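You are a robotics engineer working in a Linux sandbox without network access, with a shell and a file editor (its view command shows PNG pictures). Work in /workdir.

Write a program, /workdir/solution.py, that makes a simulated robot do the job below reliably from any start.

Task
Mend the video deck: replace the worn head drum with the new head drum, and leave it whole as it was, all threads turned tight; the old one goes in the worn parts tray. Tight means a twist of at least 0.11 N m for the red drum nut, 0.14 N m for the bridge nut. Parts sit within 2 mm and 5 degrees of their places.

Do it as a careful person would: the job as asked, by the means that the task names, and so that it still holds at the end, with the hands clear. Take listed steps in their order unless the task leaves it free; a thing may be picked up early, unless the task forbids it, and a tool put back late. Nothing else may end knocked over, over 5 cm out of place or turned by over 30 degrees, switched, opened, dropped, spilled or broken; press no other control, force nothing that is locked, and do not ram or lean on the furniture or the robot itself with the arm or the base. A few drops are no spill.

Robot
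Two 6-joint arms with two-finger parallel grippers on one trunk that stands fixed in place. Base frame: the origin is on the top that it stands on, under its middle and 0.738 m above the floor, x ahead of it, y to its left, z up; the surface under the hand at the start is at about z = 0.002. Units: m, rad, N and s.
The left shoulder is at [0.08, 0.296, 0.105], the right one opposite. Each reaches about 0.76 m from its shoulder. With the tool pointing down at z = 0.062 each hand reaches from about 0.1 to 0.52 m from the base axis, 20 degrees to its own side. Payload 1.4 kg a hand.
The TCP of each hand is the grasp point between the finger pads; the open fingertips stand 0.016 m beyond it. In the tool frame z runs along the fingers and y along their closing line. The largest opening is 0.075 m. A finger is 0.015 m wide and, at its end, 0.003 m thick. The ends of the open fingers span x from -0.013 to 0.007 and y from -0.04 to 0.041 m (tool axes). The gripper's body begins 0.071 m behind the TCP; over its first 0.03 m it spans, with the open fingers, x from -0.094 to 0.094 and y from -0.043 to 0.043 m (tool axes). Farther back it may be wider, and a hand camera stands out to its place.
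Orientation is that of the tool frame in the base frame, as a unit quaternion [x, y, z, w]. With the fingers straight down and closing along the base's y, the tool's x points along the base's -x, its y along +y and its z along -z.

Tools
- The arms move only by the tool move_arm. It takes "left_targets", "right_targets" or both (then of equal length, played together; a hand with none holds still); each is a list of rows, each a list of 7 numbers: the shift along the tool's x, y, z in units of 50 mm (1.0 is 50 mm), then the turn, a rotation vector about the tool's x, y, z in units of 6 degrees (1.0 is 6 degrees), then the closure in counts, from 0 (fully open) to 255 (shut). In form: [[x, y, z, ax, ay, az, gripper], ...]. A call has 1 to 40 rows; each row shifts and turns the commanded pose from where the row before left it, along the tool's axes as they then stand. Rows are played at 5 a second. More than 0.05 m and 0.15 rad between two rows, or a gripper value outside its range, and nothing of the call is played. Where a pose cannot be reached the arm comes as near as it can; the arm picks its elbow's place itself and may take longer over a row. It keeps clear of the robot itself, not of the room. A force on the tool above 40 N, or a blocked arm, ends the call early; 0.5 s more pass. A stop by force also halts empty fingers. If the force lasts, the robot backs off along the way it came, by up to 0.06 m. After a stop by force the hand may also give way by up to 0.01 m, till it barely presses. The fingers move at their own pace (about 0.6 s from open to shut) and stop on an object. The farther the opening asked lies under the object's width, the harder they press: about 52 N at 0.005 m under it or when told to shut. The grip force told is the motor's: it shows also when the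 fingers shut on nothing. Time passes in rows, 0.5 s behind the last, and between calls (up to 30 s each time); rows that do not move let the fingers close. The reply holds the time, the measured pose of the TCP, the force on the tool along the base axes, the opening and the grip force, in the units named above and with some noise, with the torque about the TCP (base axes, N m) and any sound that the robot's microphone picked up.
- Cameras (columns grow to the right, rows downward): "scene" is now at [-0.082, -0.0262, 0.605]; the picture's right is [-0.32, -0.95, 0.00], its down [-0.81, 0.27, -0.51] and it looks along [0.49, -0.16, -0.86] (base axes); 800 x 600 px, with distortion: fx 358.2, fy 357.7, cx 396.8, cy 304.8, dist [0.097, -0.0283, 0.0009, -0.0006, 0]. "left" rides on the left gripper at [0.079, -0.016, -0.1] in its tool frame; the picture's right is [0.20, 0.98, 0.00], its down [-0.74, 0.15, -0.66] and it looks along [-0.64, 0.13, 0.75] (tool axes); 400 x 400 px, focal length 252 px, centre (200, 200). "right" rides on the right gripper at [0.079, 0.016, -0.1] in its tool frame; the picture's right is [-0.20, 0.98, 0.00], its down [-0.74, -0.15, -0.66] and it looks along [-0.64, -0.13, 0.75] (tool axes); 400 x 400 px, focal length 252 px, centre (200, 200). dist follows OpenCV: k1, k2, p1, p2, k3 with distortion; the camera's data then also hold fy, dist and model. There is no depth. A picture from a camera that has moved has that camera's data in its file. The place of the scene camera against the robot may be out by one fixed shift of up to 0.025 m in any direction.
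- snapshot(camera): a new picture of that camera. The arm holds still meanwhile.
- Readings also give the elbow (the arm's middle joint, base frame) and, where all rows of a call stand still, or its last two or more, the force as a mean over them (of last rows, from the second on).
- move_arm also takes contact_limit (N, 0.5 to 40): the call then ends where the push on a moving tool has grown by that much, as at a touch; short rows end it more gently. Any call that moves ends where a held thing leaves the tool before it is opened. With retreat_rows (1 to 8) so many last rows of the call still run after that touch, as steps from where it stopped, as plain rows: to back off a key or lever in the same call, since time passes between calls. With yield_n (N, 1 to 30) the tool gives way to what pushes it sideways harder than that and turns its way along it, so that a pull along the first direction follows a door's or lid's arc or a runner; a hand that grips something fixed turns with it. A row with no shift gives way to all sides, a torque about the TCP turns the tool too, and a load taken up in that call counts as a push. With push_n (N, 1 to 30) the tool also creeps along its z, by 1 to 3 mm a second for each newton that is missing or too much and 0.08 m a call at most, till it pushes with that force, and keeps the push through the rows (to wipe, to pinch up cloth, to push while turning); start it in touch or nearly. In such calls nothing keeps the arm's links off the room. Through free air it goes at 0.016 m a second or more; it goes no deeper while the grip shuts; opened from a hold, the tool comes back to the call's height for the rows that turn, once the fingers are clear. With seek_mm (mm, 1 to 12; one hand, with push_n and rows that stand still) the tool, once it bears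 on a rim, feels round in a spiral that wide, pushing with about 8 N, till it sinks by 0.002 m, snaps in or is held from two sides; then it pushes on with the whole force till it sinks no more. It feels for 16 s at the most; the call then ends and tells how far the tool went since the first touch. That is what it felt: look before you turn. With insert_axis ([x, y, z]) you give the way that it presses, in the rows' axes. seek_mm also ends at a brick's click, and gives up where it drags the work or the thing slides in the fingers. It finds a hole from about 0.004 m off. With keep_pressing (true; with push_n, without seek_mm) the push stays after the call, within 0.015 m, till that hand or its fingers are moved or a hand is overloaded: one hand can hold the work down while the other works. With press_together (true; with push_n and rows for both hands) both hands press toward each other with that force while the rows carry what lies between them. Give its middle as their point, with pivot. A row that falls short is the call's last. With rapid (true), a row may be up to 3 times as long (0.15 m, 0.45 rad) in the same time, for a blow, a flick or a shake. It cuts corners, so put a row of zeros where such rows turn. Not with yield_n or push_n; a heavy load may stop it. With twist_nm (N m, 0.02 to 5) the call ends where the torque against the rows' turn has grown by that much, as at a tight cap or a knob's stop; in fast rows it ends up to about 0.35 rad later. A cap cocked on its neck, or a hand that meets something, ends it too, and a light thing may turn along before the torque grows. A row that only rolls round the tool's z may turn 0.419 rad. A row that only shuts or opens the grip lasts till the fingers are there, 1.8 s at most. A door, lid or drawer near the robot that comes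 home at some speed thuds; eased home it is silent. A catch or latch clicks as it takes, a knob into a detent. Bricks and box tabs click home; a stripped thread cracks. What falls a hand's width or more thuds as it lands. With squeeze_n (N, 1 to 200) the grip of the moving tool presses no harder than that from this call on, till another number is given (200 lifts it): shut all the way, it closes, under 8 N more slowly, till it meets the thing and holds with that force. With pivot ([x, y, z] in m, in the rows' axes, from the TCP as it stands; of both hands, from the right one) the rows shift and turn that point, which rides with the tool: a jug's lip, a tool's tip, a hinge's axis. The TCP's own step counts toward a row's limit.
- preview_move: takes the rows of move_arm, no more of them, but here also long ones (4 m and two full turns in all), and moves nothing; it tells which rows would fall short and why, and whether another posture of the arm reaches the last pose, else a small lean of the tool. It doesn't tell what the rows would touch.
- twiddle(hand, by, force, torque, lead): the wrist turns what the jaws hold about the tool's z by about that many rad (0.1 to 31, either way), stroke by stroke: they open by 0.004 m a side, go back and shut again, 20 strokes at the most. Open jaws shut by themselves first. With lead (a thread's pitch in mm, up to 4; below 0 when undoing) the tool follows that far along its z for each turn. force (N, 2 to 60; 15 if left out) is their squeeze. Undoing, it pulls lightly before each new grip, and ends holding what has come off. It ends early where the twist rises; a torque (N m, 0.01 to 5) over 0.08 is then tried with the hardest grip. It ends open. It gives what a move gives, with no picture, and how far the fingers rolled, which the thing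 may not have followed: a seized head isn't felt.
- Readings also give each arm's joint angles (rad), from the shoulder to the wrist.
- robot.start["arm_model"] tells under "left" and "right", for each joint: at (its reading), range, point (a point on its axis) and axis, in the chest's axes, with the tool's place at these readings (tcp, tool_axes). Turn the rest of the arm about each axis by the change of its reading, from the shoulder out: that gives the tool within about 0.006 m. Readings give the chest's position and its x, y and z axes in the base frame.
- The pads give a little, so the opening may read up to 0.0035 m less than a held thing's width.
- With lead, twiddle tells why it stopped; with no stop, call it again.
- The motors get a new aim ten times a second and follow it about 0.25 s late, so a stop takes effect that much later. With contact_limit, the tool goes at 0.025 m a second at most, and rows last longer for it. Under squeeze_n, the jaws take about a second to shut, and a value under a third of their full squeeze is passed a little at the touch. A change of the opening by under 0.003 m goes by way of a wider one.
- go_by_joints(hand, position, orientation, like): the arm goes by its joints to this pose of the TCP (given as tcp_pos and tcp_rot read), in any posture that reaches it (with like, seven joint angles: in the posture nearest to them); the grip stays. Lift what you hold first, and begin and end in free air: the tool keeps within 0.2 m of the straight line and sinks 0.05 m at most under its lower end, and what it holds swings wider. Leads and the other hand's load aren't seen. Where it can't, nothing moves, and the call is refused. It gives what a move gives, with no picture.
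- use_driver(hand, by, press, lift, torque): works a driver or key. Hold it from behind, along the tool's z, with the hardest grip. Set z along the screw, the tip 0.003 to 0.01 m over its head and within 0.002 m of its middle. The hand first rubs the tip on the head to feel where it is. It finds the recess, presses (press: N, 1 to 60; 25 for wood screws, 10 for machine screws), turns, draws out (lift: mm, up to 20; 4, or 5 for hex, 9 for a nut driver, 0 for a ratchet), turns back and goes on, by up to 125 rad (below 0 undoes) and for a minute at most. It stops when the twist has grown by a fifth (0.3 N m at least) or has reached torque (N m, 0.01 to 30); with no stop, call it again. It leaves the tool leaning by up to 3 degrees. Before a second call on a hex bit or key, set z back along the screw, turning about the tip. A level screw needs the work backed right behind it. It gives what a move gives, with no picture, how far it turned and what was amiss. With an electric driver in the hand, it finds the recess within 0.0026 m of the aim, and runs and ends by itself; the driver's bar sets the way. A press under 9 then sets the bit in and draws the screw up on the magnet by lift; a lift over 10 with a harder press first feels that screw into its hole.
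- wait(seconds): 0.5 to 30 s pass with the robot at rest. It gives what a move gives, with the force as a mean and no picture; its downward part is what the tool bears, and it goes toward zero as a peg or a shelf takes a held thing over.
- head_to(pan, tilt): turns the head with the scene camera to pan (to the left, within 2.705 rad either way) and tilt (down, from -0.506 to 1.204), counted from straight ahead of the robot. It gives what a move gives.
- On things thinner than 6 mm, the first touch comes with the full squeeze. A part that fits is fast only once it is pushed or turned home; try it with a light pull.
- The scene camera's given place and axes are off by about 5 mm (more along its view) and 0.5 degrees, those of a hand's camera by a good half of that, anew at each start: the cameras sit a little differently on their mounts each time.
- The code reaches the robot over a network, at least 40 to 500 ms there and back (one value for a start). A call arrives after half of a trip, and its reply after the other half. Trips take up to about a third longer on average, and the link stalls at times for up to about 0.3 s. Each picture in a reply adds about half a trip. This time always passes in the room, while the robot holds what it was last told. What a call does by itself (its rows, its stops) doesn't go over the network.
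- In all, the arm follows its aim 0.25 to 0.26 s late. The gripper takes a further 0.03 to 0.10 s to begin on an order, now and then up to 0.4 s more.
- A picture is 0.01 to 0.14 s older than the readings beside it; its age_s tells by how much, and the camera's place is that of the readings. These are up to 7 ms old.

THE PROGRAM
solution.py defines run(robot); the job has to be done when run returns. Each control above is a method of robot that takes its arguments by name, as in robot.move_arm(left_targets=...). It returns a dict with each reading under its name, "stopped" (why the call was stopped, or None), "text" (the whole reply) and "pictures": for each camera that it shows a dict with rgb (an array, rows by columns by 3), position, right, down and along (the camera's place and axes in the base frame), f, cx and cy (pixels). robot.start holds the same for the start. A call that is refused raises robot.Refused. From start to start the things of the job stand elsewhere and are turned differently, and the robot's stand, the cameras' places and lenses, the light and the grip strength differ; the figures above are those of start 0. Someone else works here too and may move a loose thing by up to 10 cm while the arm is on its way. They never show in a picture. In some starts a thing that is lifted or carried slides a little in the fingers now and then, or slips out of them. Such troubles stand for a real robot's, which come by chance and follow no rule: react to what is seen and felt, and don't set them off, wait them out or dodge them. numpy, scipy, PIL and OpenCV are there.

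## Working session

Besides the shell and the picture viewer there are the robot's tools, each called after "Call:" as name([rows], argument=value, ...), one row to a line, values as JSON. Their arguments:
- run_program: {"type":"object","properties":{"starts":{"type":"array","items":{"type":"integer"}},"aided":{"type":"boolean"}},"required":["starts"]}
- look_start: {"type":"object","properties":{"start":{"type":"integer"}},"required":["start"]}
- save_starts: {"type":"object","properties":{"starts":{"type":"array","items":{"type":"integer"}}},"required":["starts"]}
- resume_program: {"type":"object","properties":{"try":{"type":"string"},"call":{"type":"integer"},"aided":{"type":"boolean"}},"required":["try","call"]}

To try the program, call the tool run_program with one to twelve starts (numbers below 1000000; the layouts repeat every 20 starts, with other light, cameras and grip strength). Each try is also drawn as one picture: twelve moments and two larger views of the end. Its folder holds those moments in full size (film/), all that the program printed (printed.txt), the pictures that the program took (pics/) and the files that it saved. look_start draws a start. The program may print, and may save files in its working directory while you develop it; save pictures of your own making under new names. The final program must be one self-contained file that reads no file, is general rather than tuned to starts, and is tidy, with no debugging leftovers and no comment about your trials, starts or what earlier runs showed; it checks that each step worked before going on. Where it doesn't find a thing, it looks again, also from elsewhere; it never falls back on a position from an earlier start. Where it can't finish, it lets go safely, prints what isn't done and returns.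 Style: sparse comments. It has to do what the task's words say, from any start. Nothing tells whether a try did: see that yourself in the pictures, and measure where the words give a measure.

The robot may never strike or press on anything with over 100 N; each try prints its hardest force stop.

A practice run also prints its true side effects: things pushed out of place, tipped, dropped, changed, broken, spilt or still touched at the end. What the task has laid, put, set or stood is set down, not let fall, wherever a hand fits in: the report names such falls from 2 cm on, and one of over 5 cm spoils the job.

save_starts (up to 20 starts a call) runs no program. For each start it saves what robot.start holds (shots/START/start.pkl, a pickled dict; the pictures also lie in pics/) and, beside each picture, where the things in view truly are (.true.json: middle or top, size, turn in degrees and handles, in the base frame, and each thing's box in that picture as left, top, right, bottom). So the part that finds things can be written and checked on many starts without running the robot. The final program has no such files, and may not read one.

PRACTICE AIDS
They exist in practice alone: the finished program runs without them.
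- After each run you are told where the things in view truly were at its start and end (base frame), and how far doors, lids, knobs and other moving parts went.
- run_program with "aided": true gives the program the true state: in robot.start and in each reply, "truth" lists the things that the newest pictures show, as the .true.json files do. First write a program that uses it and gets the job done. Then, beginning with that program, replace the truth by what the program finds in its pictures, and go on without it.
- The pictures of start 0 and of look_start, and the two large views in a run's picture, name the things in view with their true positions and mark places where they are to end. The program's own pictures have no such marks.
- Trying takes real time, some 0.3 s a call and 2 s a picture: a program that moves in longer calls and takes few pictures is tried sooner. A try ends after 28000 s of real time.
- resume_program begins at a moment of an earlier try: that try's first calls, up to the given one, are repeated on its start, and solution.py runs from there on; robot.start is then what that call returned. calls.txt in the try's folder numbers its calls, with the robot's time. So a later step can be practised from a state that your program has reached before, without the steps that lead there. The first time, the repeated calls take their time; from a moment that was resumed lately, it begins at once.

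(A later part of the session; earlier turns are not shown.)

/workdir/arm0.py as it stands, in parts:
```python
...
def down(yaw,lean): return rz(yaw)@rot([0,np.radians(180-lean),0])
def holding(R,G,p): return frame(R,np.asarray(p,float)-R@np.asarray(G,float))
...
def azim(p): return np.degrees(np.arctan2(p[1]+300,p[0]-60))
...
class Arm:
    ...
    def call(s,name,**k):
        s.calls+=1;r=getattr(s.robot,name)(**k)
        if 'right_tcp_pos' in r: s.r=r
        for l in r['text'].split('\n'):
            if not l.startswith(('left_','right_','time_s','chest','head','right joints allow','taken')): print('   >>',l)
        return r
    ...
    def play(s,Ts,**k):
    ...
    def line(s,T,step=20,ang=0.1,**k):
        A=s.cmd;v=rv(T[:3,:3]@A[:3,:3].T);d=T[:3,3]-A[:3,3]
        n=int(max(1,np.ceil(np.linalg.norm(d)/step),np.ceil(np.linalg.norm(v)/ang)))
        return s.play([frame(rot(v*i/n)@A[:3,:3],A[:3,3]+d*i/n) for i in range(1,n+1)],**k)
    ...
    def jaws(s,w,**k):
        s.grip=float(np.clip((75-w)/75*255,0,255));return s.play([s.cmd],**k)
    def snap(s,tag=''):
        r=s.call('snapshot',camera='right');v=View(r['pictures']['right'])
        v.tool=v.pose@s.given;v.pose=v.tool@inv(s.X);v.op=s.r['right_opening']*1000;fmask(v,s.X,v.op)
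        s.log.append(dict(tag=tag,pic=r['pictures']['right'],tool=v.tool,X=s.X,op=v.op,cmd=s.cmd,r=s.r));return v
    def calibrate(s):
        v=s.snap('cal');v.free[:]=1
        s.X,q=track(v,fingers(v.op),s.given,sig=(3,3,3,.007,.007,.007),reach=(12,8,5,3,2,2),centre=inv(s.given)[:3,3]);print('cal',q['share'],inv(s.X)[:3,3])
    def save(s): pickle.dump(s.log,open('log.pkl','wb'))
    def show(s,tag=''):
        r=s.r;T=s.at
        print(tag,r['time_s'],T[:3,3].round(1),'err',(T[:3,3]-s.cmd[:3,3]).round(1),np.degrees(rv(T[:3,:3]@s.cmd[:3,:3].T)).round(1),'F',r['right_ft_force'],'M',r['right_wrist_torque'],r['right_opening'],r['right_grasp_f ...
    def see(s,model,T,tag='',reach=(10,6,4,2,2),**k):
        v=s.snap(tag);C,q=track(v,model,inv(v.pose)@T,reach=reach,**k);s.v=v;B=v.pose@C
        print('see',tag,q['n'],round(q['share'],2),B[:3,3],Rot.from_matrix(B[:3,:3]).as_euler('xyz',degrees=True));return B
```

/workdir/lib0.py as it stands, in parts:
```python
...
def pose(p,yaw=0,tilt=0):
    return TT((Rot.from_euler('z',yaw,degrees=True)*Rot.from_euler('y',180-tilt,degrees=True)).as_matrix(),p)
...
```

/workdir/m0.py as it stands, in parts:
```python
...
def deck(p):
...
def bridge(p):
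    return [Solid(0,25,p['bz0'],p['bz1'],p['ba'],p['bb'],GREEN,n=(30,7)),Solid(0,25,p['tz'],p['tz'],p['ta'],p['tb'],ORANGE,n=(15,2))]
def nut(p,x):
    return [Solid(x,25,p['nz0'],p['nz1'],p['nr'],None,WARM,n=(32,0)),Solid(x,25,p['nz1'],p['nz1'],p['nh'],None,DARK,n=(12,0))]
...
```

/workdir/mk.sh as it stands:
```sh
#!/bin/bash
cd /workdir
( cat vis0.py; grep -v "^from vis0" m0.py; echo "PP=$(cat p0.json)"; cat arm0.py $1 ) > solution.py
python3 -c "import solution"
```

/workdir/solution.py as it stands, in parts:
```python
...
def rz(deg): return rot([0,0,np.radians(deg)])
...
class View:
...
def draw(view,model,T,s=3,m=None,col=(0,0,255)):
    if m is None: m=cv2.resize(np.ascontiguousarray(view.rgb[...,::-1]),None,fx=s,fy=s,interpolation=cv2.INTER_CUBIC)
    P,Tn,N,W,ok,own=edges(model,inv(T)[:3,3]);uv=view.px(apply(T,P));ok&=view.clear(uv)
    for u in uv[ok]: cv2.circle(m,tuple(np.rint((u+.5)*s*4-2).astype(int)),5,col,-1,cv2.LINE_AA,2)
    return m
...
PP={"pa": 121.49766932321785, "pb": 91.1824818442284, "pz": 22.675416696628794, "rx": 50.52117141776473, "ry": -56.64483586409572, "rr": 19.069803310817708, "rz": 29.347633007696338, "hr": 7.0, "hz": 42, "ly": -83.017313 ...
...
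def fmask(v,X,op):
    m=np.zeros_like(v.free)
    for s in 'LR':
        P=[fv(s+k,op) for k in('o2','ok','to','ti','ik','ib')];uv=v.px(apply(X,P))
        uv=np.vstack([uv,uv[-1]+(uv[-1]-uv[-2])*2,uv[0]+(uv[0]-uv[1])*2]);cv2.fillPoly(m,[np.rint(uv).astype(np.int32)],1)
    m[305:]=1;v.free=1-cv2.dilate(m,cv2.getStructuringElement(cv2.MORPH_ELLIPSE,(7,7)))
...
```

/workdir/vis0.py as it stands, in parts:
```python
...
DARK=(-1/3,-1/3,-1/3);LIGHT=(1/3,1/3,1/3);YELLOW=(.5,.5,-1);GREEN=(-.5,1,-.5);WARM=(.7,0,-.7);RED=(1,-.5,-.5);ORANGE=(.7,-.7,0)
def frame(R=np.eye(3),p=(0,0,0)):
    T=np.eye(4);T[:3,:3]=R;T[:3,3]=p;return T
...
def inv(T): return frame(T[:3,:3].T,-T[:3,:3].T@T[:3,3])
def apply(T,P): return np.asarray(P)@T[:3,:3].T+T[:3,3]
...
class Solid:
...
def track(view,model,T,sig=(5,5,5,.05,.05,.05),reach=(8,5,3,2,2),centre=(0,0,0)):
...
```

```bash
cd /workdir; cat > e3.py <<'E'
def run(robot):
    a=Arm(robot,'/workdir/runs/006_start0/s1.pkl')
    try: go(a)
    finally: a.save()
def nutm(): return [Solid(0,0,106.75,117,10.9,None,WARM,n=(32,0),face=LIGHT),Solid(0,0,117,117,2.63,None,DARK,n=(12,0))]
def go(a):
    D=a.D;G=np.array([-1.5,0,9.]);p=np.array([-64,25,112.]);M=deck(PP)+bridge(PP)+nut(PP,64)+[Solid(0,25,58,76,21),Solid(0,25,76,90,12),Solid(-64,25,103,122,11)]
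    az=azim(apply(D,p))+50.9;lean=15
    yaws=(-45,0,45);Ds=[]
    def T(D,y,h=0): return holding(D[:3,:3]@down(az+y,lean),G,apply(D,p+[0,0,h]))
    a.line(T(D,0,8),step=5)
    for y in yaws:
        a.line(T(D,y,8));a.show('y');Ds.append(a.see(M,D,'y%d'%y,reach=(6,3,2,2)));print(apply(Ds[-1],p))
    def path(y,h):
        n=np.array([np.polyval(np.polyfit(yaws,[apply(d,p)[k] for d in Ds],2),y) for k in range(3)])
        return holding(Ds[1][:3,:3]@down(az+y,lean),G,n+[0,0,h])
    a.play([path(y,8) for y in np.linspace(45,-45,13)[1:]]);a.line(path(-45,0),step=4)
    h=0
    for k in range(16):
        a.jaws(0,squeeze_n=20);a.show('shut')
        if k<1:
            for y in np.linspace(-45,45,10)[1:]: a.line(path(y,h));a.show('  turn')
        else: a.play([path(y,h+.25*(y+45)/90) for y in np.linspace(-45,45,16)[1:]]);a.show('turn')
        a.jaws(32)
        a.play([path(y,h) for y in np.linspace(45,-45,13)[1:]])
        if k%2:
            B=a.see(M,Ds[0],'k%d'%k,reach=(4,2,2));N=B@frame(p=[-64,25,h]);C,q=track(a.v,nutm(),inv(a.v.pose)@N,sig=(.3,.3,3,.005,.005,1e-4),reach=(5,3,2),centre=(0,0,112))
            z=apply(inv(B)@a.v.pose@C,[0,0,112]);print(k,'nut',z,q['share']);h=z[2]-112
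E
./mk.sh e3.py
```

```text
(no output)
```

Call:
resume_program(try="006_start0", call=22)

```text
start 0: the program ran to its end; ended at 194 s after 89 calls; force stops 0; side effects: none; picture: runs/007_start0/film.png
truly, at the start (base frame, m): video deck middle [0.354, -0.177, 0.056], turned -50.0 degrees; new head drum middle [0.522, -0.371, 0.023], turned -13.0 degrees; drum rotor middle [0.373, -0.161, 0.071], turned -50.0 degrees; earth bridge middle [0.373, -0.161, 0.097], turned -50.0 degrees; bridge nut middle [0.332, -0.112, 0.11], turned -50.0 degrees; bridge nut middle [0.414, -0.21, 0.11], turned -50.0 degrees; worn head drum middle [0.373, -0.161, 0.055], turned -50.0 degrees; worn parts tray top [0.128, -0.083, 0.006], turned -28.0 degrees; drum pad middle [0.495, -0.363, 0.007], turned -27.0 degrees; video deck leaflet middle [0.607, -0.055, 0.135], turned -43.0 degrees; worn parts tray middle [0.128, -0.083, 0.017], turned -28.0 degrees
truly, at the end (base frame, m): video deck middle [0.354, -0.178, 0.056], turned -50.0 degrees; new head drum middle [0.522, -0.371, 0.023], turned -13.0 degrees; drum rotor middle [0.373, -0.161, 0.071], turned -50.0 degrees; earth bridge middle [0.373, -0.161, 0.097], turned -50.0 degrees; red drum nut middle [0.373, -0.161, 0.083], turned -50.0 degrees; bridge nut middle [0.331, -0.113, 0.113], turned -42.0 degrees; bridge nut middle [0.414, -0.21, 0.11], turned -50.0 degrees; worn head drum middle [0.373, -0.161, 0.055], turned -50.0 degrees; worn parts tray top [0.128, -0.083, 0.006], turned -28.0 degrees; worn parts tray middle [0.128, -0.083, 0.017], turned -28.0 degrees; video deck leaflet middle [0.607, -0.055, 0.135], turned -43.0 degrees; drum pad middle [0.495, -0.363, 0.007],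 turned -27.0 degrees
1.  -0.6 -0.6] [ 0.  -0.2  0.8] F [-1.6, -1.4, 0.7] M [-0.02, -0.01, 0.02] 0.0209 18.9 None
turn 122.5 [ 331.4 -112.2  121.9] err [ 0.3  2.  -1.8] [ 0.  -0.2  0.8] F [-2.8, -1.0, -3.2] M [0.02, -0.17, -0.04] 0.0209 18.4 None
shut 128.1 [ 331.7 -110.6  123. ] err [ 0.3 -0.4  0.4] [ 0.2 -0.3  1. ] F [-0.7, -0.7, 0.3] M [0.02, 0.01, -0.01] 0.0209 19.3 None
turn 131.8 [ 331.4 -112.7  123. ] err [ 0.3  1.5 -0.7] [ 0.2 -0.4  0.7] F [0.9, 1.6, 0.7] M [-0.03, 0.11, -0.1] 0.0209 19.3 None
see k9 400 0.47 [ 356.83 -176.47    0.38] [ -0.19  -0.08 -50.21]
9 nut [-64.    24.95 113.83] 0.6716417910447762
shut 137.9 [ 332.  -110.9  123. ] err [ 0.6 -0.7  0.4] [-0.  -0.5  1. ] F [-0.9, -1.1, -0.1] M [0.01, -0.05, -0.01] 0.0209 18.5 None
turn 141.6 [ 331.4 -112.8  123.2] err [ 0.3  1.4 -0.5] [ 0.1 -0.3  0.8] F [0.9, 1.7, 1.1] M [0.01, -0.03, -0.1] 0.0209 18.9 None
shut 147.2 [ 332.  -111.   122.4] err [ 0.6 -0.8 -0.1] [-0.  -0.3  1.3] F [-0.2, -0.5, 0.2] M [0.04, 0.0, 0.0] 0.0209 18.3 None
turn 150.8 [ 331.3 -112.4  122.6] err [ 0.2  1.8 -1.1] [ 0.2 -0.5  0.9] F [-4.0, -1.6, -3.9] M [0.06, 0.07, -0.13] 0.0209 18.0 None
see k11 403 0.65 [ 358.82 -176.2    -0.38] [  1.08  -0.48 -50.69]
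11 nut [-64.07  25.1  114.48] 0.7313432835820896
shut 157.1 [ 332.3 -110.6  122.8] err [ 0.9 -0.4  0.3] [ 0.1 -0.7  1.2] F [1.5, 0.7, 0.2] M [0.01, 0.07, 0.0] 0.0209 18.1 None
turn 160.8 [ 331.7 -112.4  122.9] err [ 0.6  1.8 -1.4] [ 0.5 -0.5  1.1] F [-2.5, 0.5, -3.0] M [0.01, -0.07, -0.08] 0.0209 17.6 None
shut 166.7 [ 331.9 -110.9  123.3] err [ 0.5 -0.7  0.1] [-0.  -0.4  1.3] F [-0.1, 1.1, 0.9] M [0.03, -0.03, 0.03] 0.0209 18.8 None
turn 170.3 [ 330.9 -112.6  123.1] err [-0.2  1.6 -1.2] [ 0.1 -0.5  0.7] F [-1.1, -1.1, -0.5] M [-0.02, 0.12, 0.0] 0.0209 18.6 None
see k13 403 0.68 [ 358.67 -175.82    0.29] [  1.32  -0.45 -50.77]
13 nut [-64.12  25.15 114.74] 0.7692307692307693
shut 176.6 [ 331.8 -111.   123.2] err [ 0.4 -0.8  0. ] [ 0.3 -0.7  1.3] F [-0.2, -0.7, 1.2] M [0.1, -0.03, 0.0] 0.0209 17.9 None
turn 180.3 [ 331.4 -112.8  123.1] err [ 0.3  1.4 -1.5] [ 0.1 -0.5  1.4] F [-5.1, -2.1, -4.7] M [0.06, -0.08, -0.07] 0.0209 18.2 None
shut 186.1 [ 331.5 -110.5  123.4] err [ 0.1 -0.3 -0. ] [ 0.1 -0.4  1.6] F [0.8, 0.6, 1.5] M [0.07, 0.08, 0.0] 0.0209 19.1 None
turn 189.8 [ 331.  -112.6  123.4] err [-0.1  1.6 -1.2] [ 0.2 -0.4  1.3] F [1.6, 0.3, 0.0] M [0.05, 0.1, 0.0] 0.0207 19.5 None
see k15 403 0.69 [ 358.77 -175.89    0.43] [  1.35  -0.42 -50.79]
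15 nut [-64.06  25.07 114.84] 0.7538461538461538
```

```bash
cd /workdir; d=$(ls -d runs/* | tail -1); echo $d; cat $d/printed.txt | cut -c1-170 | head -60
```

```text
runs/007_start0
y 24.6 [ 329.1 -110.3  127.9] err [ 0.5 -0.3 -0.2] [0.1 0.1 0.1] F [-3.4, -3.9, -2.5] M [-0.02, -0.04, 0.03] 0.036 0.1 None
see y-45 403 0.47 [ 357.02 -176.16    0.6 ] [ -0.05  -0.12 -50.25]
[ 335.24 -110.73  112.45]
y 27.3 [ 329.2 -112.9  127.4] err [-0.  -0.  -0.7] [-0.5  0.1 -0.4] F [3.7, 2.8, 1.0] M [-0.03, 0.03, -0.07] 0.036 0.0 None
see y0 281 0.89 [ 356.65 -173.34    0.58] [  1.38   0.34 -51.18]
[ 334.32 -110.03  113.53]
y 29.8 [ 331.2 -115.2  128. ] err [-0.4 -0.8 -0.1] [-0.1 -0.3 -0.1] F [-1.8, -1.4, -1.1] M [0.0, -0.01, -0.06] 0.036 0.2 None
see y45 146 0.92 [ 353.32 -174.03    0.48] [  0.83   0.51 -51.06]
[ 331.9  -110.35  113.4 ]
shut 35.9 [ 331.5 -110.7  121.4] err [ 0.1 -0.5  0.7] [0.2 0.2 0. ] F [1.8, 0.7, 1.6] M [-0.05, 0.08, 0.02] 0.0211 17.2 None
  turn 37.0 [ 331.4 -111.   121.5] err [ 0.1 -0.4  0.5] [-0.   0.4 -0.8] F [1.4, 1.5, 0.8] M [-0.05, 0.01, -0.06] 0.0211 17.3 None
  turn 38.1 [ 331.1 -111.   121.5] err [-0.1  0.1  0.2] [ 0.2  0.1 -0.4] F [1.8, 1.8, 1.9] M [-0.05, 0.06, -0.09] 0.0211 17.0 None
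  turn 39.2 [ 331.2 -111.   121.8] err [0.1 0.6 0.3] [ 0.1  0.1 -0.2] F [2.3, 2.5, 2.6] M [-0.02, 0.06, -0.09] 0.0211 17.7 None
  turn 40.2 [ 331.  -111.2  121.8] err [-0.1  0.9  0.1] [ 0.1  0.  -0.5] F [1.6, 0.7, 0.4] M [0.02, 0.08, -0.09] 0.0211 16.9 None
  turn 41.3 [ 331.2 -112.1  122. ] err [0.1 0.5 0.2] [ 0.1  0.1 -0.5] F [0.2, -0.1, -0.3] M [0.07, 0.0, -0.09] 0.0211 17.1 None
  turn 42.5 [ 331.1 -112.3  121.9] err [0.  0.8 0.1] [ 0.2  0.2 -0.3] F [-2.8, -0.5, -2.1] M [-0.05, 0.0, -0.08] 0.0211 17.1 None
  turn 43.6 [ 331.  -112.4  121.9] err [-0.1  1.1  0.1] [ 0.1  0.1 -0.6] F [1.0, 0.7, 1.0] M [0.03, 0.01, -0.07] 0.0211 16.9 None
  turn 44.6 [ 331.  -112.5  121.9] err [-0.1  1.4  0.2] [ 0.1 -0.  -0.5] F [-2.5, -0.6, -2.1] M [0.01, -0.03, -0.1] 0.0211 17.5 None
  turn 45.7 [ 330.9 -112.5  122. ] err [-0.2  1.7  0.4] [ 0.2 -0.2 -0.2] F [1.3, 1.6, 1.0] M [-0.04, 0.02, -0.1] 0.0211 16.6 None
shut 51.3 [ 332.3 -110.4  121.6] err [ 0.9 -0.2  0.9] [ 0.1 -0.3  0.1] F [-0.6, 0.3, 0.5] M [-0.05, 0.01, 0.0] 0.0211 17.8 None
turn 55.0 [ 331.6 -112.1  121.5] err [ 0.5  2.1 -0.4] [ 0.4 -0.2 -0.1] F [-5.6, -2.1, -3.2] M [0.02, -0.14, -0.12] 0.0211 18.1 None
see k1 394 0.56 [ 358.07 -176.91   -1.35] [  0.07  -0.28 -50.57]
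1 nut [-63.97  24.93 112.7 ] 0.7910447761194029
shut 61.1 [ 333.  -110.2  121.4] err [1.6 0.  0.7] [-0.1 -0.3  0.1] F [-1.9, -0.6, -0.2] M [0.04, -0.08, 0.04] 0.0211 18.2 None
turn 64.8 [ 331.8 -111.1  122.1] err [ 0.7  3.1 -0.5] [ 0.6 -0.2 -0.2] F [3.3, 3.1, 1.9] M [-0.05, 0.02, -0.1] 0.0211 16.9 None
shut 70.5 [ 331.6 -110.2  121.6] err [0.2 0.  0.2] [ 0.1 -0.2  0.5] F [-0.1, -0.8, 0.4] M [0.01, -0.03, 0.03] 0.0211 17.6 None
turn 74.1 [ 331.7 -112.4  121.6] err [ 0.6  1.8 -1. ] [ 0.3 -0.2  0.1] F [-2.3, 0.3, -1.5] M [0.02, 0.01, -0.06] 0.0211 17.4 None
see k3 396 0.63 [ 358.43 -176.     -0.59] [  0.99  -0.42 -50.74]
3 nut [-64.09  25.11 113.18] 0.7910447761194029
shut 80.0 [ 332.7 -110.2  121.6] err [1.3 0.  0.2] [ 0.2 -0.4  0.5] F [-1.1, -2.1, 1.0] M [0.08, -0.05, 0.03] 0.0211 17.9 None
turn 83.7 [ 331.9 -111.5  122. ] err [ 0.8  2.7 -1.1] [ 0.5 -0.3  0.1] F [0.6, 2.1, 1.2] M [-0.02, 0.07, -0.04] 0.0211 17.5 None
shut 89.3 [ 332.2 -110.4  121.9] err [ 0.8 -0.2  0. ] [ 0.2 -0.2  0.5] F [-1.7, -0.3, 1.1] M [0.03, -0.01, -0.02] 0.0211 17.9 None
turn 93.0 [ 331.7 -112.1  122. ] err [ 0.6  2.1 -1.1] [ 0.3 -0.2  0.2] F [-2.3, -0.3, 0.5] M [-0.02, -0.01, -0.05] 0.0211 17.5 None
see k5 401 0.64 [ 358.61 -176.14   -0.52] [  1.03  -0.48 -50.77]
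5 nut [-64.07  25.12 113.58] 0.7164179104477612
shut 98.9 [ 332.2 -110.3  121.7] err [ 0.8 -0.1 -0.2] [ 0.2 -0.3  0.7] F [-0.5, -0.8, -0.3] M [0.08, -0.02, 0.02] 0.0211 17.3 None
turn 102.7 [ 331.6 -112.4  122.2] err [ 0.5  1.8 -1.2] [ 0.4 -0.2  0.4] F [-2.4, 1.1, -1.6] M [-0.06, -0.04, -0.1] 0.0211 17.3 None
shut 109.0 [ 331.  -110.6  121.4] err [-0.4 -0.4 -0.9] [ 0.2 -0.2  0.8] F [-1.1, 0.2, 0.8] M [0.05, -0.04, 0.0] 0.0211 18.4 None
turn 112.7 [ 331.3 -113.5  121.7] err [ 0.2  0.7 -1.7] [ 0.  -0.3  0.2] F [-1.8, -0.4, -1.2] M [-0.03, 0.11, -0.04] 0.0211 18.5 None
see k7 402 0.66 [ 358.8  -176.05   -0.15] [  1.18  -0.51 -50.77]
7 nut [-64.08  25.14 113.86] 0.746268656716418
shut 118.8 [ 332.4 -110.8  121.7] err [ 1.  -0.6 -0.6] [ 0.  -0.2  0.8] F [-1.6, -1.4, 0.7] M [-0.02, -0.01, 0.02] 0.0209 18.9 None
turn 122.5 [ 331.4 -112.2  121.9] err [ 0.3  2.  -1.8] [ 0.  -0.2  0.8] F [-2.8, -1.0, -3.2] M [0.02, -0.17, -0.04] 0.0209 18.4 None
shut 128.1 [ 331.7 -110.6  123. ] err [ 0.3 -0.4  0.4] [ 0.2 -0.3  1. ] F [-0.7, -0.7, 0.3] M [0.02, 0.01, -0.01] 0.0209 19.3 None
turn 131.8 [ 331.4 -112.7  123. ] err [ 0.3  1.5 -0.7] [ 0.2 -0.4  0.7] F [0.9, 1.6, 0.7] M [-0.03, 0.11, -0.1] 0.0209 19.3 None
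see k9 400 0.47 [ 356.83 -176.47    0.38] [ -0.19  -0.08 -50.21]
9 nut [-64.    24.95 113.83] 0.6716417910447762
shut 137.9 [ 332.  -110.9  123. ] err [ 0.6 -0.7  0.4] [-0.  -0.5  1. ] F [-0.9, -1.1, -0.1] M [0.01, -0.05, -0.01] 0.0209 18.5 None
turn 141.6 [ 331.4 -112.8  123.2] err [ 0.3  1.4 -0.5] [ 0.1 -0.3  0.8] F [0.9, 1.7, 1.1] M [0.01, -0.03, -0.1] 0.0209 18.9 None
shut 147.2 [ 332.  -111.   122.4] err [ 0.6 -0.8 -0.1] [-0.  -0.3  1.3] F [-0.2, -0.5, 0.2] M [0.04, 0.0, 0.0] 0.0209 18.3 None
turn 150.8 [ 331.3 -112.4  122.6] err [ 0.2  1.8 -1.1] [ 0.2 -0.5  0.9] F [-4.0, -1.6, -3.9] M [0.06, 0.07, -0.13] 0.0209 18.0 None
see k11 403 0.65 [ 358.82 -176.2    -0.38] [  1.08  -0.48 -50.69]
11 nut [-64.07  25.1  114.48] 0.7313432835820896
shut 157.1 [ 332.3 -110.6  122.8] err [ 0.9 -0.4  0.3] [ 0.1 -0.7  1.2] F [1.5, 0.7, 0.2] M [0.01, 0.07, 0.0] 0.0209 18.1 None
turn 160.8 [ 331.7 -112.4  122.9] err [ 0.6  1.8 -1.4] [ 0.5 -0.5  1.1] F [-2.5, 0.5, -3.0] M [0.01, -0.07, -0.08] 0.0209 17.6 None
shut 166.7 [ 331.9 -110.9  123.3] err [ 0.5 -0.7  0.1] [-0.  -0.4  1.3] F [-0.1, 1.1, 0.9] M [0.03, -0.03, 0.03] 0.0209 18.8 None
turn 170.3 [ 330.9 -112.6  123.1] err [-0.2  1.6 -1.2] [ 0.1 -0.5  0.7] F [-1.1, -1.1, -0.5] M [-0.02, 0.12, 0.0] 0.0209 18.6 None
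see k13 403 0.68 [ 358.67 -175.82    0.29] [  1.32  -0.45 -50.77]
13 nut [-64.12  25.15 114.74] 0.7692307692307693
shut 176.6 [ 331.8 -111.   123.2] err [ 0.4 -0.8  0. ] [ 0.3 -0.7  1.3] F [-0.2, -0.7, 1.2] M [0.1, -0.03, 0.0] 0.0209 17.9 None
```

```bash
cd /workdir; cat > dv.py <<'E'
from solution import *
def lv(e):
    v=View(e['pic']);v.tool=e['tool'];v.pose=v.tool@inv(e['X']);v.op=e['op'];fmask(v,e['X'],v.op);return v
def load(run): return pickle.load(open(f'/workdir/runs/{run}/log.pkl','rb'))
def grid(ims,n):
    ims=list(ims)+[0*ims[0]]*(-len(ims)%n);return np.vstack([np.hstack(ims[i:i+n]) for i in range(0,len(ims),n)])
E
python3 -c "
from dv import *
L=load('007_start0');M=deck(PP)+bridge(PP)+nut(PP,64)+[Solid(0,25,58,76,21),Solid(0,25,76,90,12),Solid(-64,25,103,122,11)]
ims=[]
for i in (0,1,2,10):
    v=lv(L[i]);D=frame(rz(-50.9),[356,-175,0]);T,q=track(v,M,inv(v.pose)@D,reach=(10,6,4,2,2));print(q['share'],(v.pose@T)[:3,3]);ims.append(draw(v,M,T,2)[:620])
cv2.imwrite('v/a.png',grid(ims,2))
"
```

```text
0.7531172069825436 [ 358.74 -174.73    0.91]
0.8896797153024911 [ 356.67 -173.33    0.56]
0.9178082191780822 [ 353.32 -174.03    0.47]
0.763681592039801 [ 358.53 -175.34    1.17]
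```

View /workdir/v/a.png

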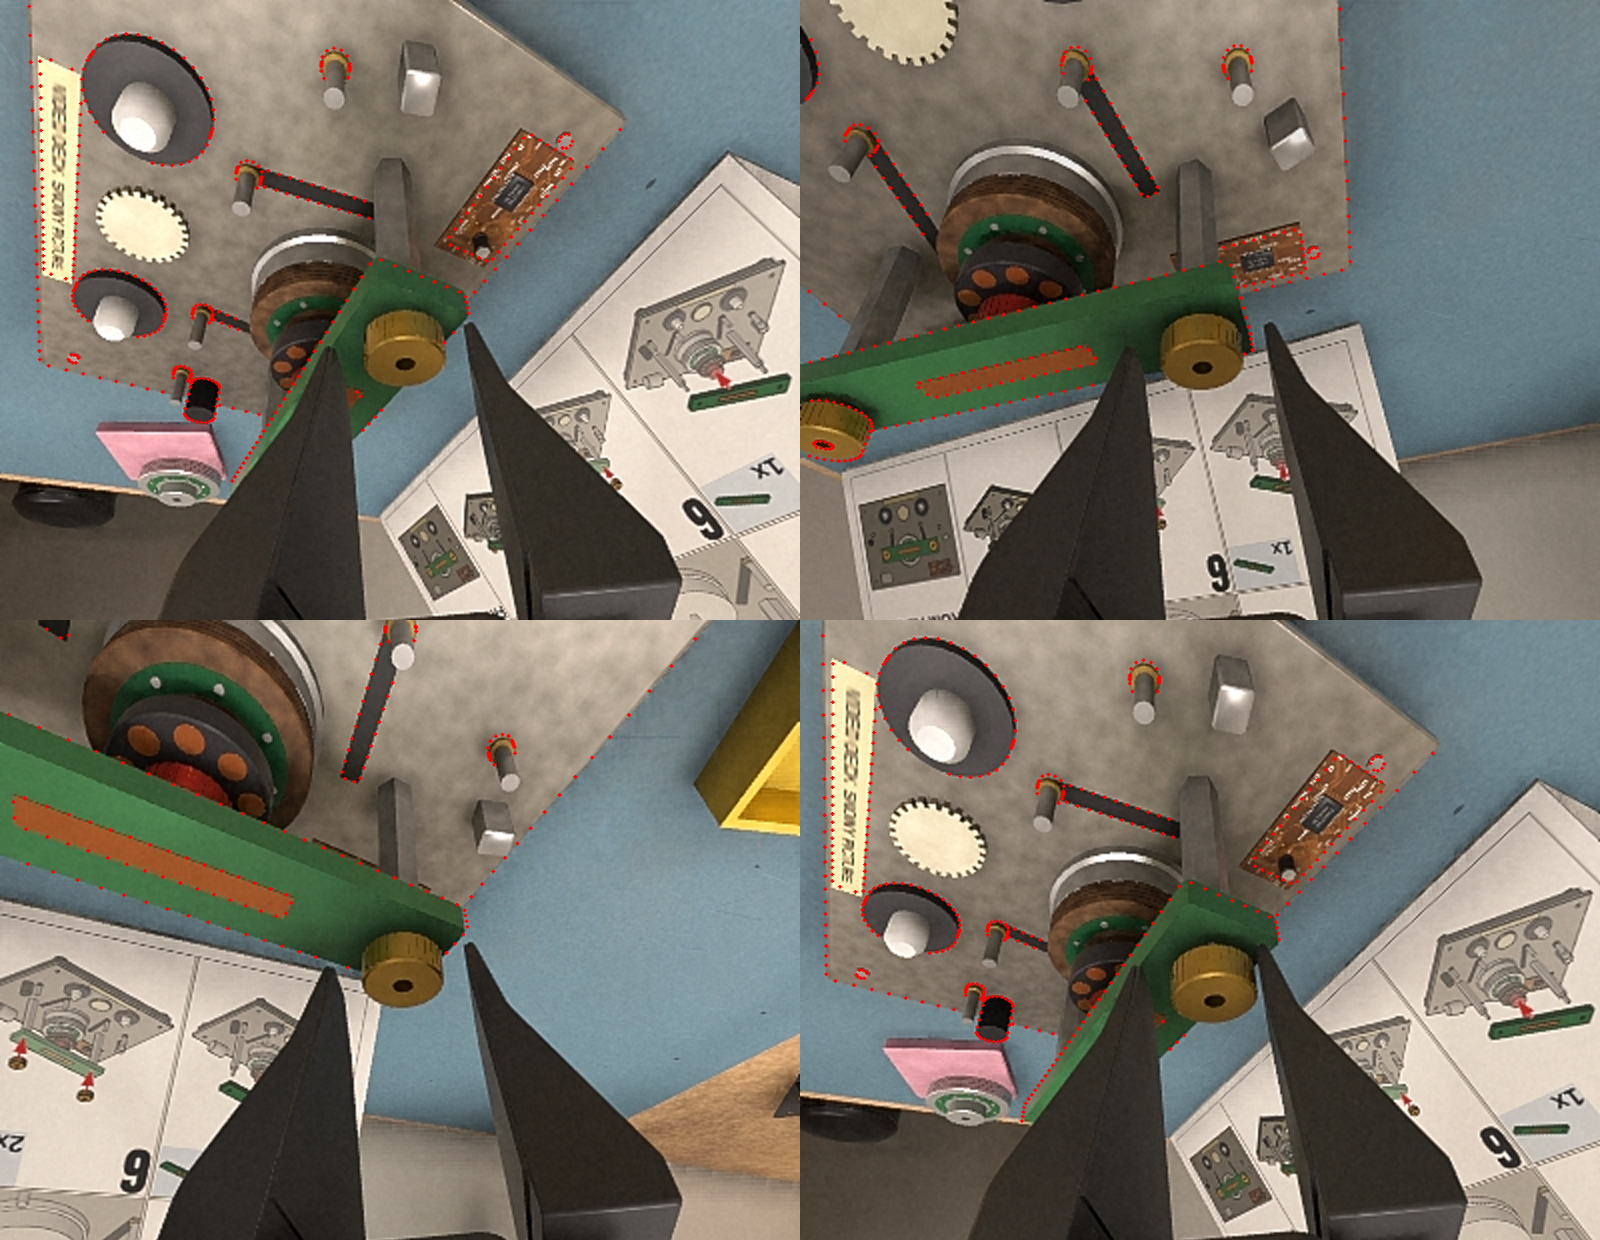

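```bash
cd /workdir; cat > e4.py <<'E'
def run(robot):
    a=Arm(robot);t0=time.time();print('T0',time.strftime('%X'))
    def tick(tag): print(tag,round(time.time()-t0,1),a.r['time_s'])
    try:
        p=a.cmd[:3,3]
        a.line(frame(down(0,15),[p[0],p[1],175]));tick('up')
        a.line(frame(down(-50,15),[230,-480,175]));tick('side')
        a.call('head_to',pan=-0.55,tilt=0.85);tick('head')
        r=a.call('snapshot',camera='scene');a.log.append(dict(tag='scene',pic=r['pictures']['scene']));tick('scene')
        a.calibrate();tick('cal');a.jaws(30);tick('jaws');a.snap('cal30');a.jaws(75)
        for (x,y,z,yaw,lean) in[(400,-480,170,-30,15),(450,-380,170,-10,20),(400,-240,170,10,15),(340,-200,160,20,5),(250,-100,160,45,5)]:
            a.line(frame(down(yaw,lean),[x,y,z]),step=35,ang=.14);tick('mv');a.snap('v');tick('snap')
        a.call('wait',seconds=10);tick('wait')
    finally: a.save()
    print('T1',time.strftime('%X'))
E
./mk.sh e4.py
```

```text
(no output)
```

Call:
run_program(starts=[3,8,14,7,21,30])

```text
start 3: the program ran to its end; ended at 32 s after 19 calls; force stops 0; side effects: none; picture: runs/008_start3/film.png
truly, at the start (base frame, m): video deck middle [0.413, -0.254, 0.056], turned -34.0 degrees; new head drum middle [0.704, -0.327, 0.019], turned 38.0 degrees; drum rotor middle [0.427, -0.233, 0.071], turned -34.0 degrees; earth bridge middle [0.427, -0.233, 0.097], turned -34.0 degrees; red drum nut middle [0.427, -0.233, 0.083], turned -34.0 degrees; bridge nut middle [0.374, -0.198, 0.11], turned -34.0 degrees; bridge nut middle [0.48, -0.269, 0.11], turned -34.0 degrees; worn head drum middle [0.427, -0.233, 0.055], turned -34.0 degrees; worn parts tray top [0.227, -0.09, 0.006], turned -70.0 degrees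; drum pad middle [0.641, -0.32, 0.007], turned -17.0 degrees; worn parts tray middle [0.227, -0.09, 0.017], turned -70.0 degrees; video deck leaflet middle [0.617, -0.013, 0.135], turned -49.0 degrees
truly, at the end (base frame, m): video deck middle [0.413, -0.254, 0.056], turned -34.0 degrees; drum rotor middle [0.427, -0.233, 0.071], turned -34.0 degrees; earth bridge middle [0.427, -0.233, 0.097], turned -34.0 degrees; bridge nut middle [0.374, -0.198, 0.11], turned -34.0 degrees; bridge nut middle [0.48, -0.269, 0.11], turned -34.0 degrees; worn head drum middle [0.427, -0.233, 0.055], turned -34.0 degrees; worn parts tray top [0.227, -0.09, 0.006], turned -70.0 degrees; worn parts tray middle [0.227, -0.09, 0.017], turned -70.0 degrees; video deck leaflet middle [0.617, -0.013, 0.135], turned -49.0 degrees
T0 12:27:31
up 1.5 1.3
side 3.8 4.7
head 5.0 6.3
scene 8.9 6.3
cal 0.7109375 [  79.57   16.86 -100.53]
cal 9.8 6.3
jaws 10.8 8.7
mv 13.6 12.2
snap 15.0 12.2
mv 16.7 14.3
snap 17.6 14.3
mv 19.0 16.6
snap 19.9 16.6
mv 21.1 18.6
snap 22.6 18.6
mv 23.8 20.6
snap 24.7 20.6
wait 31.7 31.9
T1 12:28:03

start 8: the program ran to its end; ended at 28 s after 19 calls; force stops 0; side effects: none; picture: runs/008_start8/film.png
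truly, at the start (base frame, m): video deck middle [0.42, -0.242, 0.056], turned -70.0 degrees; drum rotor middle [0.443, -0.234, 0.071], turned -70.0 degrees; earth bridge middle [0.443, -0.234, 0.097], turned -70.0 degrees; red drum nut middle [0.443, -0.234, 0.083], turned -70.0 degrees; bridge nut middle [0.422, -0.173, 0.11], turned -70.0 degrees; bridge nut middle [0.465, -0.294, 0.11], turned -70.0 degrees; worn head drum middle [0.443, -0.234, 0.055], turned -70.0 degrees; worn parts tray top [0.256, -0.063, 0.006], turned -31.0 degrees; drum pad middle [0.562, -0.417, 0.007], turned -47.0 degrees; worn parts tray middle [0.256, -0.063, 0.017], turned -31.0 degrees; video deck leaflet middle [0.576, -0.013, 0.135], turned -42.0 degrees
truly, at the end (base frame, m): video deck middle [0.42, -0.242, 0.056], turned -70.0 degrees; drum rotor middle [0.443, -0.234, 0.071], turned -70.0 degrees; earth bridge middle [0.443, -0.234, 0.097], turned -70.0 degrees; bridge nut middle [0.422, -0.173, 0.11], turned -70.0 degrees; bridge nut middle [0.465, -0.294, 0.11], turned -70.0 degrees; worn head drum middle [0.443, -0.234, 0.055], turned -70.0 degrees; worn parts tray top [0.256, -0.063, 0.006], turned -31.0 degrees; worn parts tray middle [0.256, -0.063, 0.017], turned -31.0 degrees; video deck leaflet middle [0.576, -0.013, 0.135], turned -42.0 degrees
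T0 12:27:06
up 1.1 1.2
side 3.7 4.5
head 4.7 5.7
scene 7.4 5.7
cal 0.6640625 [  79.91   14.89 -100.37]
cal 8.4 5.7
jaws 9.1 7.2
mv 12.1 10.0
snap 13.1 10.0
mv 14.3 11.7
snap 15.8 11.7
mv 17.1 13.7
snap 17.9 13.7
mv 19.1 15.1
snap 19.9 15.1
mv 21.3 16.7
snap 22.6 16.7
wait 31.5 27.5
T1 12:27:38

start 14: the program ran to its end; ended at 29 s after 19 calls; force stops 0; side effects: none; picture: runs/008_start14/film.png
truly, at the start (base frame, m): video deck middle [0.43, -0.251, 0.056], turned -32.0 degrees; new head drum middle [0.403, -0.519, 0.011], turned -167.0 degrees; drum rotor middle [0.444, -0.23, 0.071], turned -32.0 degrees; earth bridge middle [0.444, -0.23, 0.097], turned -32.0 degrees; bridge nut middle [0.39, -0.196, 0.11], turned -32.0 degrees; bridge nut middle [0.498, -0.265, 0.11], turned -32.0 degrees; worn head drum middle [0.444, -0.23, 0.055], turned -32.0 degrees; worn parts tray top [0.233, -0.124, 0.006], turned -48.0 degrees; drum pad middle [0.552, -0.413, 0.007], turned -45.0 degrees; worn parts tray middle [0.233, -0.124, 0.017], turned -48.0 degrees; video deck leaflet middle [0.558, -0.031, 0.135], turned -44.0 degrees
truly, at the end (base frame, m): video deck middle [0.43, -0.251, 0.056], turned -32.0 degrees; drum rotor middle [0.444, -0.23, 0.071], turned -32.0 degrees; earth bridge middle [0.444, -0.23, 0.097], turned -32.0 degrees; bridge nut middle [0.39, -0.196, 0.11], turned -32.0 degrees; bridge nut middle [0.498, -0.265, 0.11], turned -32.0 degrees; worn head drum middle [0.444, -0.23, 0.055], turned -32.0 degrees; worn parts tray top [0.233, -0.124, 0.006], turned -48.0 degrees; worn parts tray middle [0.233, -0.124, 0.017], turned -48.0 degrees; video deck leaflet middle [0.558, -0.031, 0.135], turned -44.0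 degrees
T0 12:27:30
up 0.9 1.2
side 3.0 4.5
head 3.7 5.8
scene 6.7 5.8
cal 0.6953125 [  76.2    18.39 -101.26]
cal 7.4 5.8
jaws 8.6 7.6
mv 11.9 10.8
snap 12.7 10.8
mv 14.9 12.6
snap 15.5 12.6
mv 16.8 14.4
snap 17.6 14.4
mv 19.0 16.0
snap 19.8 16.0
mv 21.3 17.7
snap 21.9 17.7
wait 28.1 28.6
T1 12:27:58

start 7: the program ran to its end; ended at 34 s after 19 calls; force stops 0; side effects: none; picture: runs/008_start7/film.png
truly, at the start (base frame, m): video deck middle [0.424, -0.238, 0.056], turned -71.0 degrees; new head drum middle [0.385, -0.516, 0.011], turned 176.0 degrees; drum rotor middle [0.447, -0.229, 0.071], turned -71.0 degrees; earth bridge middle [0.447, -0.229, 0.097], turned -71.0 degrees; red drum nut middle [0.447, -0.229, 0.083], turned -71.0 degrees; bridge nut middle [0.426, -0.169, 0.11], turned -71.0 degrees; bridge nut middle [0.468, -0.29, 0.11], turned -71.0 degrees; worn head drum middle [0.447, -0.229, 0.055], turned -71.0 degrees; worn parts tray top [0.243, -0.077, 0.006], turned -50.0 degrees; drum pad middle [0.552, -0.413, 0.007], turned -45.0 degrees; worn parts tray middle [0.243, -0.077, 0.017], turned -50.0 degrees; video deck leaflet middle [0.592, -0.053, 0.135], turned -44.0 degrees
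truly, at the end (base frame, m): video deck middle [0.424, -0.238, 0.056], turned -71.0 degrees; drum rotor middle [0.447, -0.229, 0.071], turned -71.0 degrees; earth bridge middle [0.447, -0.229, 0.097], turned -71.0 degrees; red drum nut middle [0.447, -0.229, 0.083], turned -71.0 degrees; bridge nut middle [0.426, -0.169, 0.11], turned -71.0 degrees; bridge nut middle [0.468, -0.29, 0.11], turned -71.0 degrees; worn head drum middle [0.447, -0.229, 0.055], turned -71.0 degrees; worn parts tray top [0.243, -0.077, 0.006], turned -50.0 degrees; worn parts tray middle [0.243, -0.077, 0.017], turned -50.0 degrees; video deck leaflet middle [0.592, -0.053, 0.135], turned -44.0 degrees
T0 12:27:05
up 1.3 1.4
side 3.6 4.8
head 4.6 6.3
scene 7.7 6.3
cal 0.6953125 [  82.23   18.27 -105.05]
cal 8.7 6.3
jaws 10.0 8.8
mv 13.7 12.9
snap 15.2 12.9
mv 16.7 15.2
snap 17.7 15.2
mv 19.2 17.6
snap 20.2 17.6
mv 22.4 19.7
snap 23.3 19.7
mv 24.8 21.9
snap 25.7 21.9
wait 31.2 33.4
T1 12:27:37

start 21: the program ran to its end; ended at 28 s after 19 calls; force stops 0; side effects: none; picture: runs/008_start21/film.png
truly, at the start (base frame, m): video deck middle [0.407, -0.25, 0.056], turned -60.0 degrees; new head drum middle [0.542, -0.39, 0.022], turned -114.0 degrees; drum rotor middle [0.429, -0.237, 0.071], turned -60.0 degrees; earth bridge middle [0.429, -0.237, 0.097], turned -60.0 degrees; red drum nut middle [0.429, -0.237, 0.083], turned -60.0 degrees; bridge nut middle [0.397, -0.182, 0.11], turned -60.0 degrees; bridge nut middle [0.461, -0.293, 0.11], turned -60.0 degrees; worn head drum middle [0.429, -0.237, 0.055], turned -60.0 degrees; worn parts tray top [0.266, -0.004, 0.006], turned -64.0 degrees; drum pad middle [0.588, -0.391, 0.007], turned -74.0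 degrees; worn parts tray middle [0.266, -0.004, 0.017], turned -64.0 degrees; video deck leaflet middle [0.557, 0.052, 0.135], turned -49.0 degrees
truly, at the end (base frame, m): video deck middle [0.407, -0.25, 0.056], turned -60.0 degrees; new head drum middle [0.542, -0.39, 0.022], turned -114.0 degrees; drum rotor middle [0.429, -0.237, 0.071], turned -60.0 degrees; earth bridge middle [0.429, -0.237, 0.097], turned -60.0 degrees; red drum nut middle [0.429, -0.237, 0.083], turned -60.0 degrees; bridge nut middle [0.397, -0.182, 0.11], turned -60.0 degrees; bridge nut middle [0.461, -0.293, 0.11], turned -60.0 degrees; worn head drum middle [0.429, -0.237, 0.055], turned -60.0 degrees; worn parts tray top [0.266, -0.004, 0.006], turned -64.0 degrees; worn parts tray middle [0.266, -0.004, 0.017], turned -64.0 degrees; video deck leaflet middle [0.557, 0.052, 0.135], turned -49.0 degrees
T0 12:27:06
up 0.8 1.2
side 2.9 4.5
head 3.8 5.7
scene 6.7 5.7
cal 0.6640625 [ 76.51  15.47 -95.87]
cal 7.8 5.7
jaws 9.1 7.5
mv 12.6 10.6
snap 13.4 10.6
mv 14.7 12.2
snap 16.1 12.2
mv 17.2 14.1
snap 17.9 14.1
mv 18.8 15.5
snap 19.6 15.5
mv 20.9 17.2
snap 21.8 17.2
wait 30.7 28.0
T1 12:27:36

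start 30: the program ran to its end; ended at 31 s after 19 calls; force stops 0; side effects: none; picture: runs/008_start30/film.png
truly, at the start (base frame, m): video deck middle [0.325, -0.251, 0.056], turned -34.0 degrees; new head drum middle [0.477, -0.433, 0.018], turned -13.0 degrees; drum rotor middle [0.339, -0.23, 0.071], turned -34.0 degrees; earth bridge middle [0.339, -0.23, 0.097], turned -34.0 degrees; red drum nut middle [0.339, -0.23, 0.083], turned -34.0 degrees; bridge nut middle [0.286, -0.194, 0.11], turned -34.0 degrees; bridge nut middle [0.392, -0.266, 0.11], turned -34.0 degrees; worn head drum middle [0.339, -0.23, 0.055], turned -34.0 degrees; worn parts tray top [0.192, -0.072, 0.006], turned -45.0 degrees; drum pad middle [0.516, -0.377, 0.007], turned -45.0 degrees; worn parts tray middle [0.192, -0.072, 0.017], turned -45.0 degrees; video deck leaflet middle [0.606, -0.056, 0.135], turned -43.0 degrees
truly, at the end (base frame, m): video deck middle [0.325, -0.251, 0.056], turned -34.0 degrees; new head drum middle [0.477, -0.433, 0.018], turned -13.0 degrees; drum rotor middle [0.339, -0.23, 0.071], turned -34.0 degrees; earth bridge middle [0.339, -0.23, 0.097], turned -34.0 degrees; bridge nut middle [0.286, -0.194, 0.11], turned -34.0 degrees; bridge nut middle [0.392, -0.266, 0.11], turned -34.0 degrees; worn head drum middle [0.339, -0.23, 0.055], turned -34.0 degrees; worn parts tray top [0.192, -0.072, 0.006], turned -45.0 degrees; worn parts tray middle [0.192, -0.072, 0.017], turned -45.0 degrees; video deck leaflet middle [0.606, -0.056, 0.135], turned -43.0 degrees; drum pad middle [0.516, -0.377, 0.007], turned -45.0 degrees
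T0 12:27:09
up 1.1 1.3
side 3.4 4.1
head 4.4 5.5
scene 7.6 5.5
cal 0.2421875 [ 75.95  13.88 -98.  ]
cal 8.5 5.5
jaws 9.7 7.7
mv 13.1 11.3
snap 14.8 11.3
mv 16.2 13.3
snap 17.1 13.3
mv 18.8 15.5
snap 19.8 15.5
mv 20.9 17.3
snap 22.3 17.3
mv 23.8 19.3
snap 24.7 19.3
wait 31.7 30.5
T1 12:27:40
```

```bash
cd /workdir; grep -h "^T[01]" runs/0{08,09,10,11,12,13}*/printed.txt | tr '\n' ' '
```

```text
T0 12:27:30 T1 12:27:58 T0 12:27:06 T1 12:27:36 T0 12:27:31 T1 12:28:03 T0 12:27:09 T1 12:27:40 T0 12:27:05 T1 12:27:37 T0 12:27:06 T1 12:27:38 grep: runs/009*/printed.txt: No such file or directory
grep: runs/010*/printed.txt: No such file or directory
grep: runs/011*/printed.txt: No such file or directory
grep: runs/012*/printed.txt: No such file or directory
grep: runs/013*/printed.txt: No such file or directory
```

```bash
cd /workdir; python3 -c "
from dv import *
ims=[];sc=[]
for s in (3,8,14,7,21,30):
    L=load(f'008_start{s}');sc.append(L[0]['pic']['rgb'][:450,100:700,::-1])
    if s in(3,8,30): ims+=[L[i]['pic']['rgb'][...,::-1] for i in (1,3,4,5,6)]
cv2.imwrite('v/a.png',grid(sc,3));cv2.imwrite('v/b.png',grid(ims,5))
"
```

```text
(no output)
```

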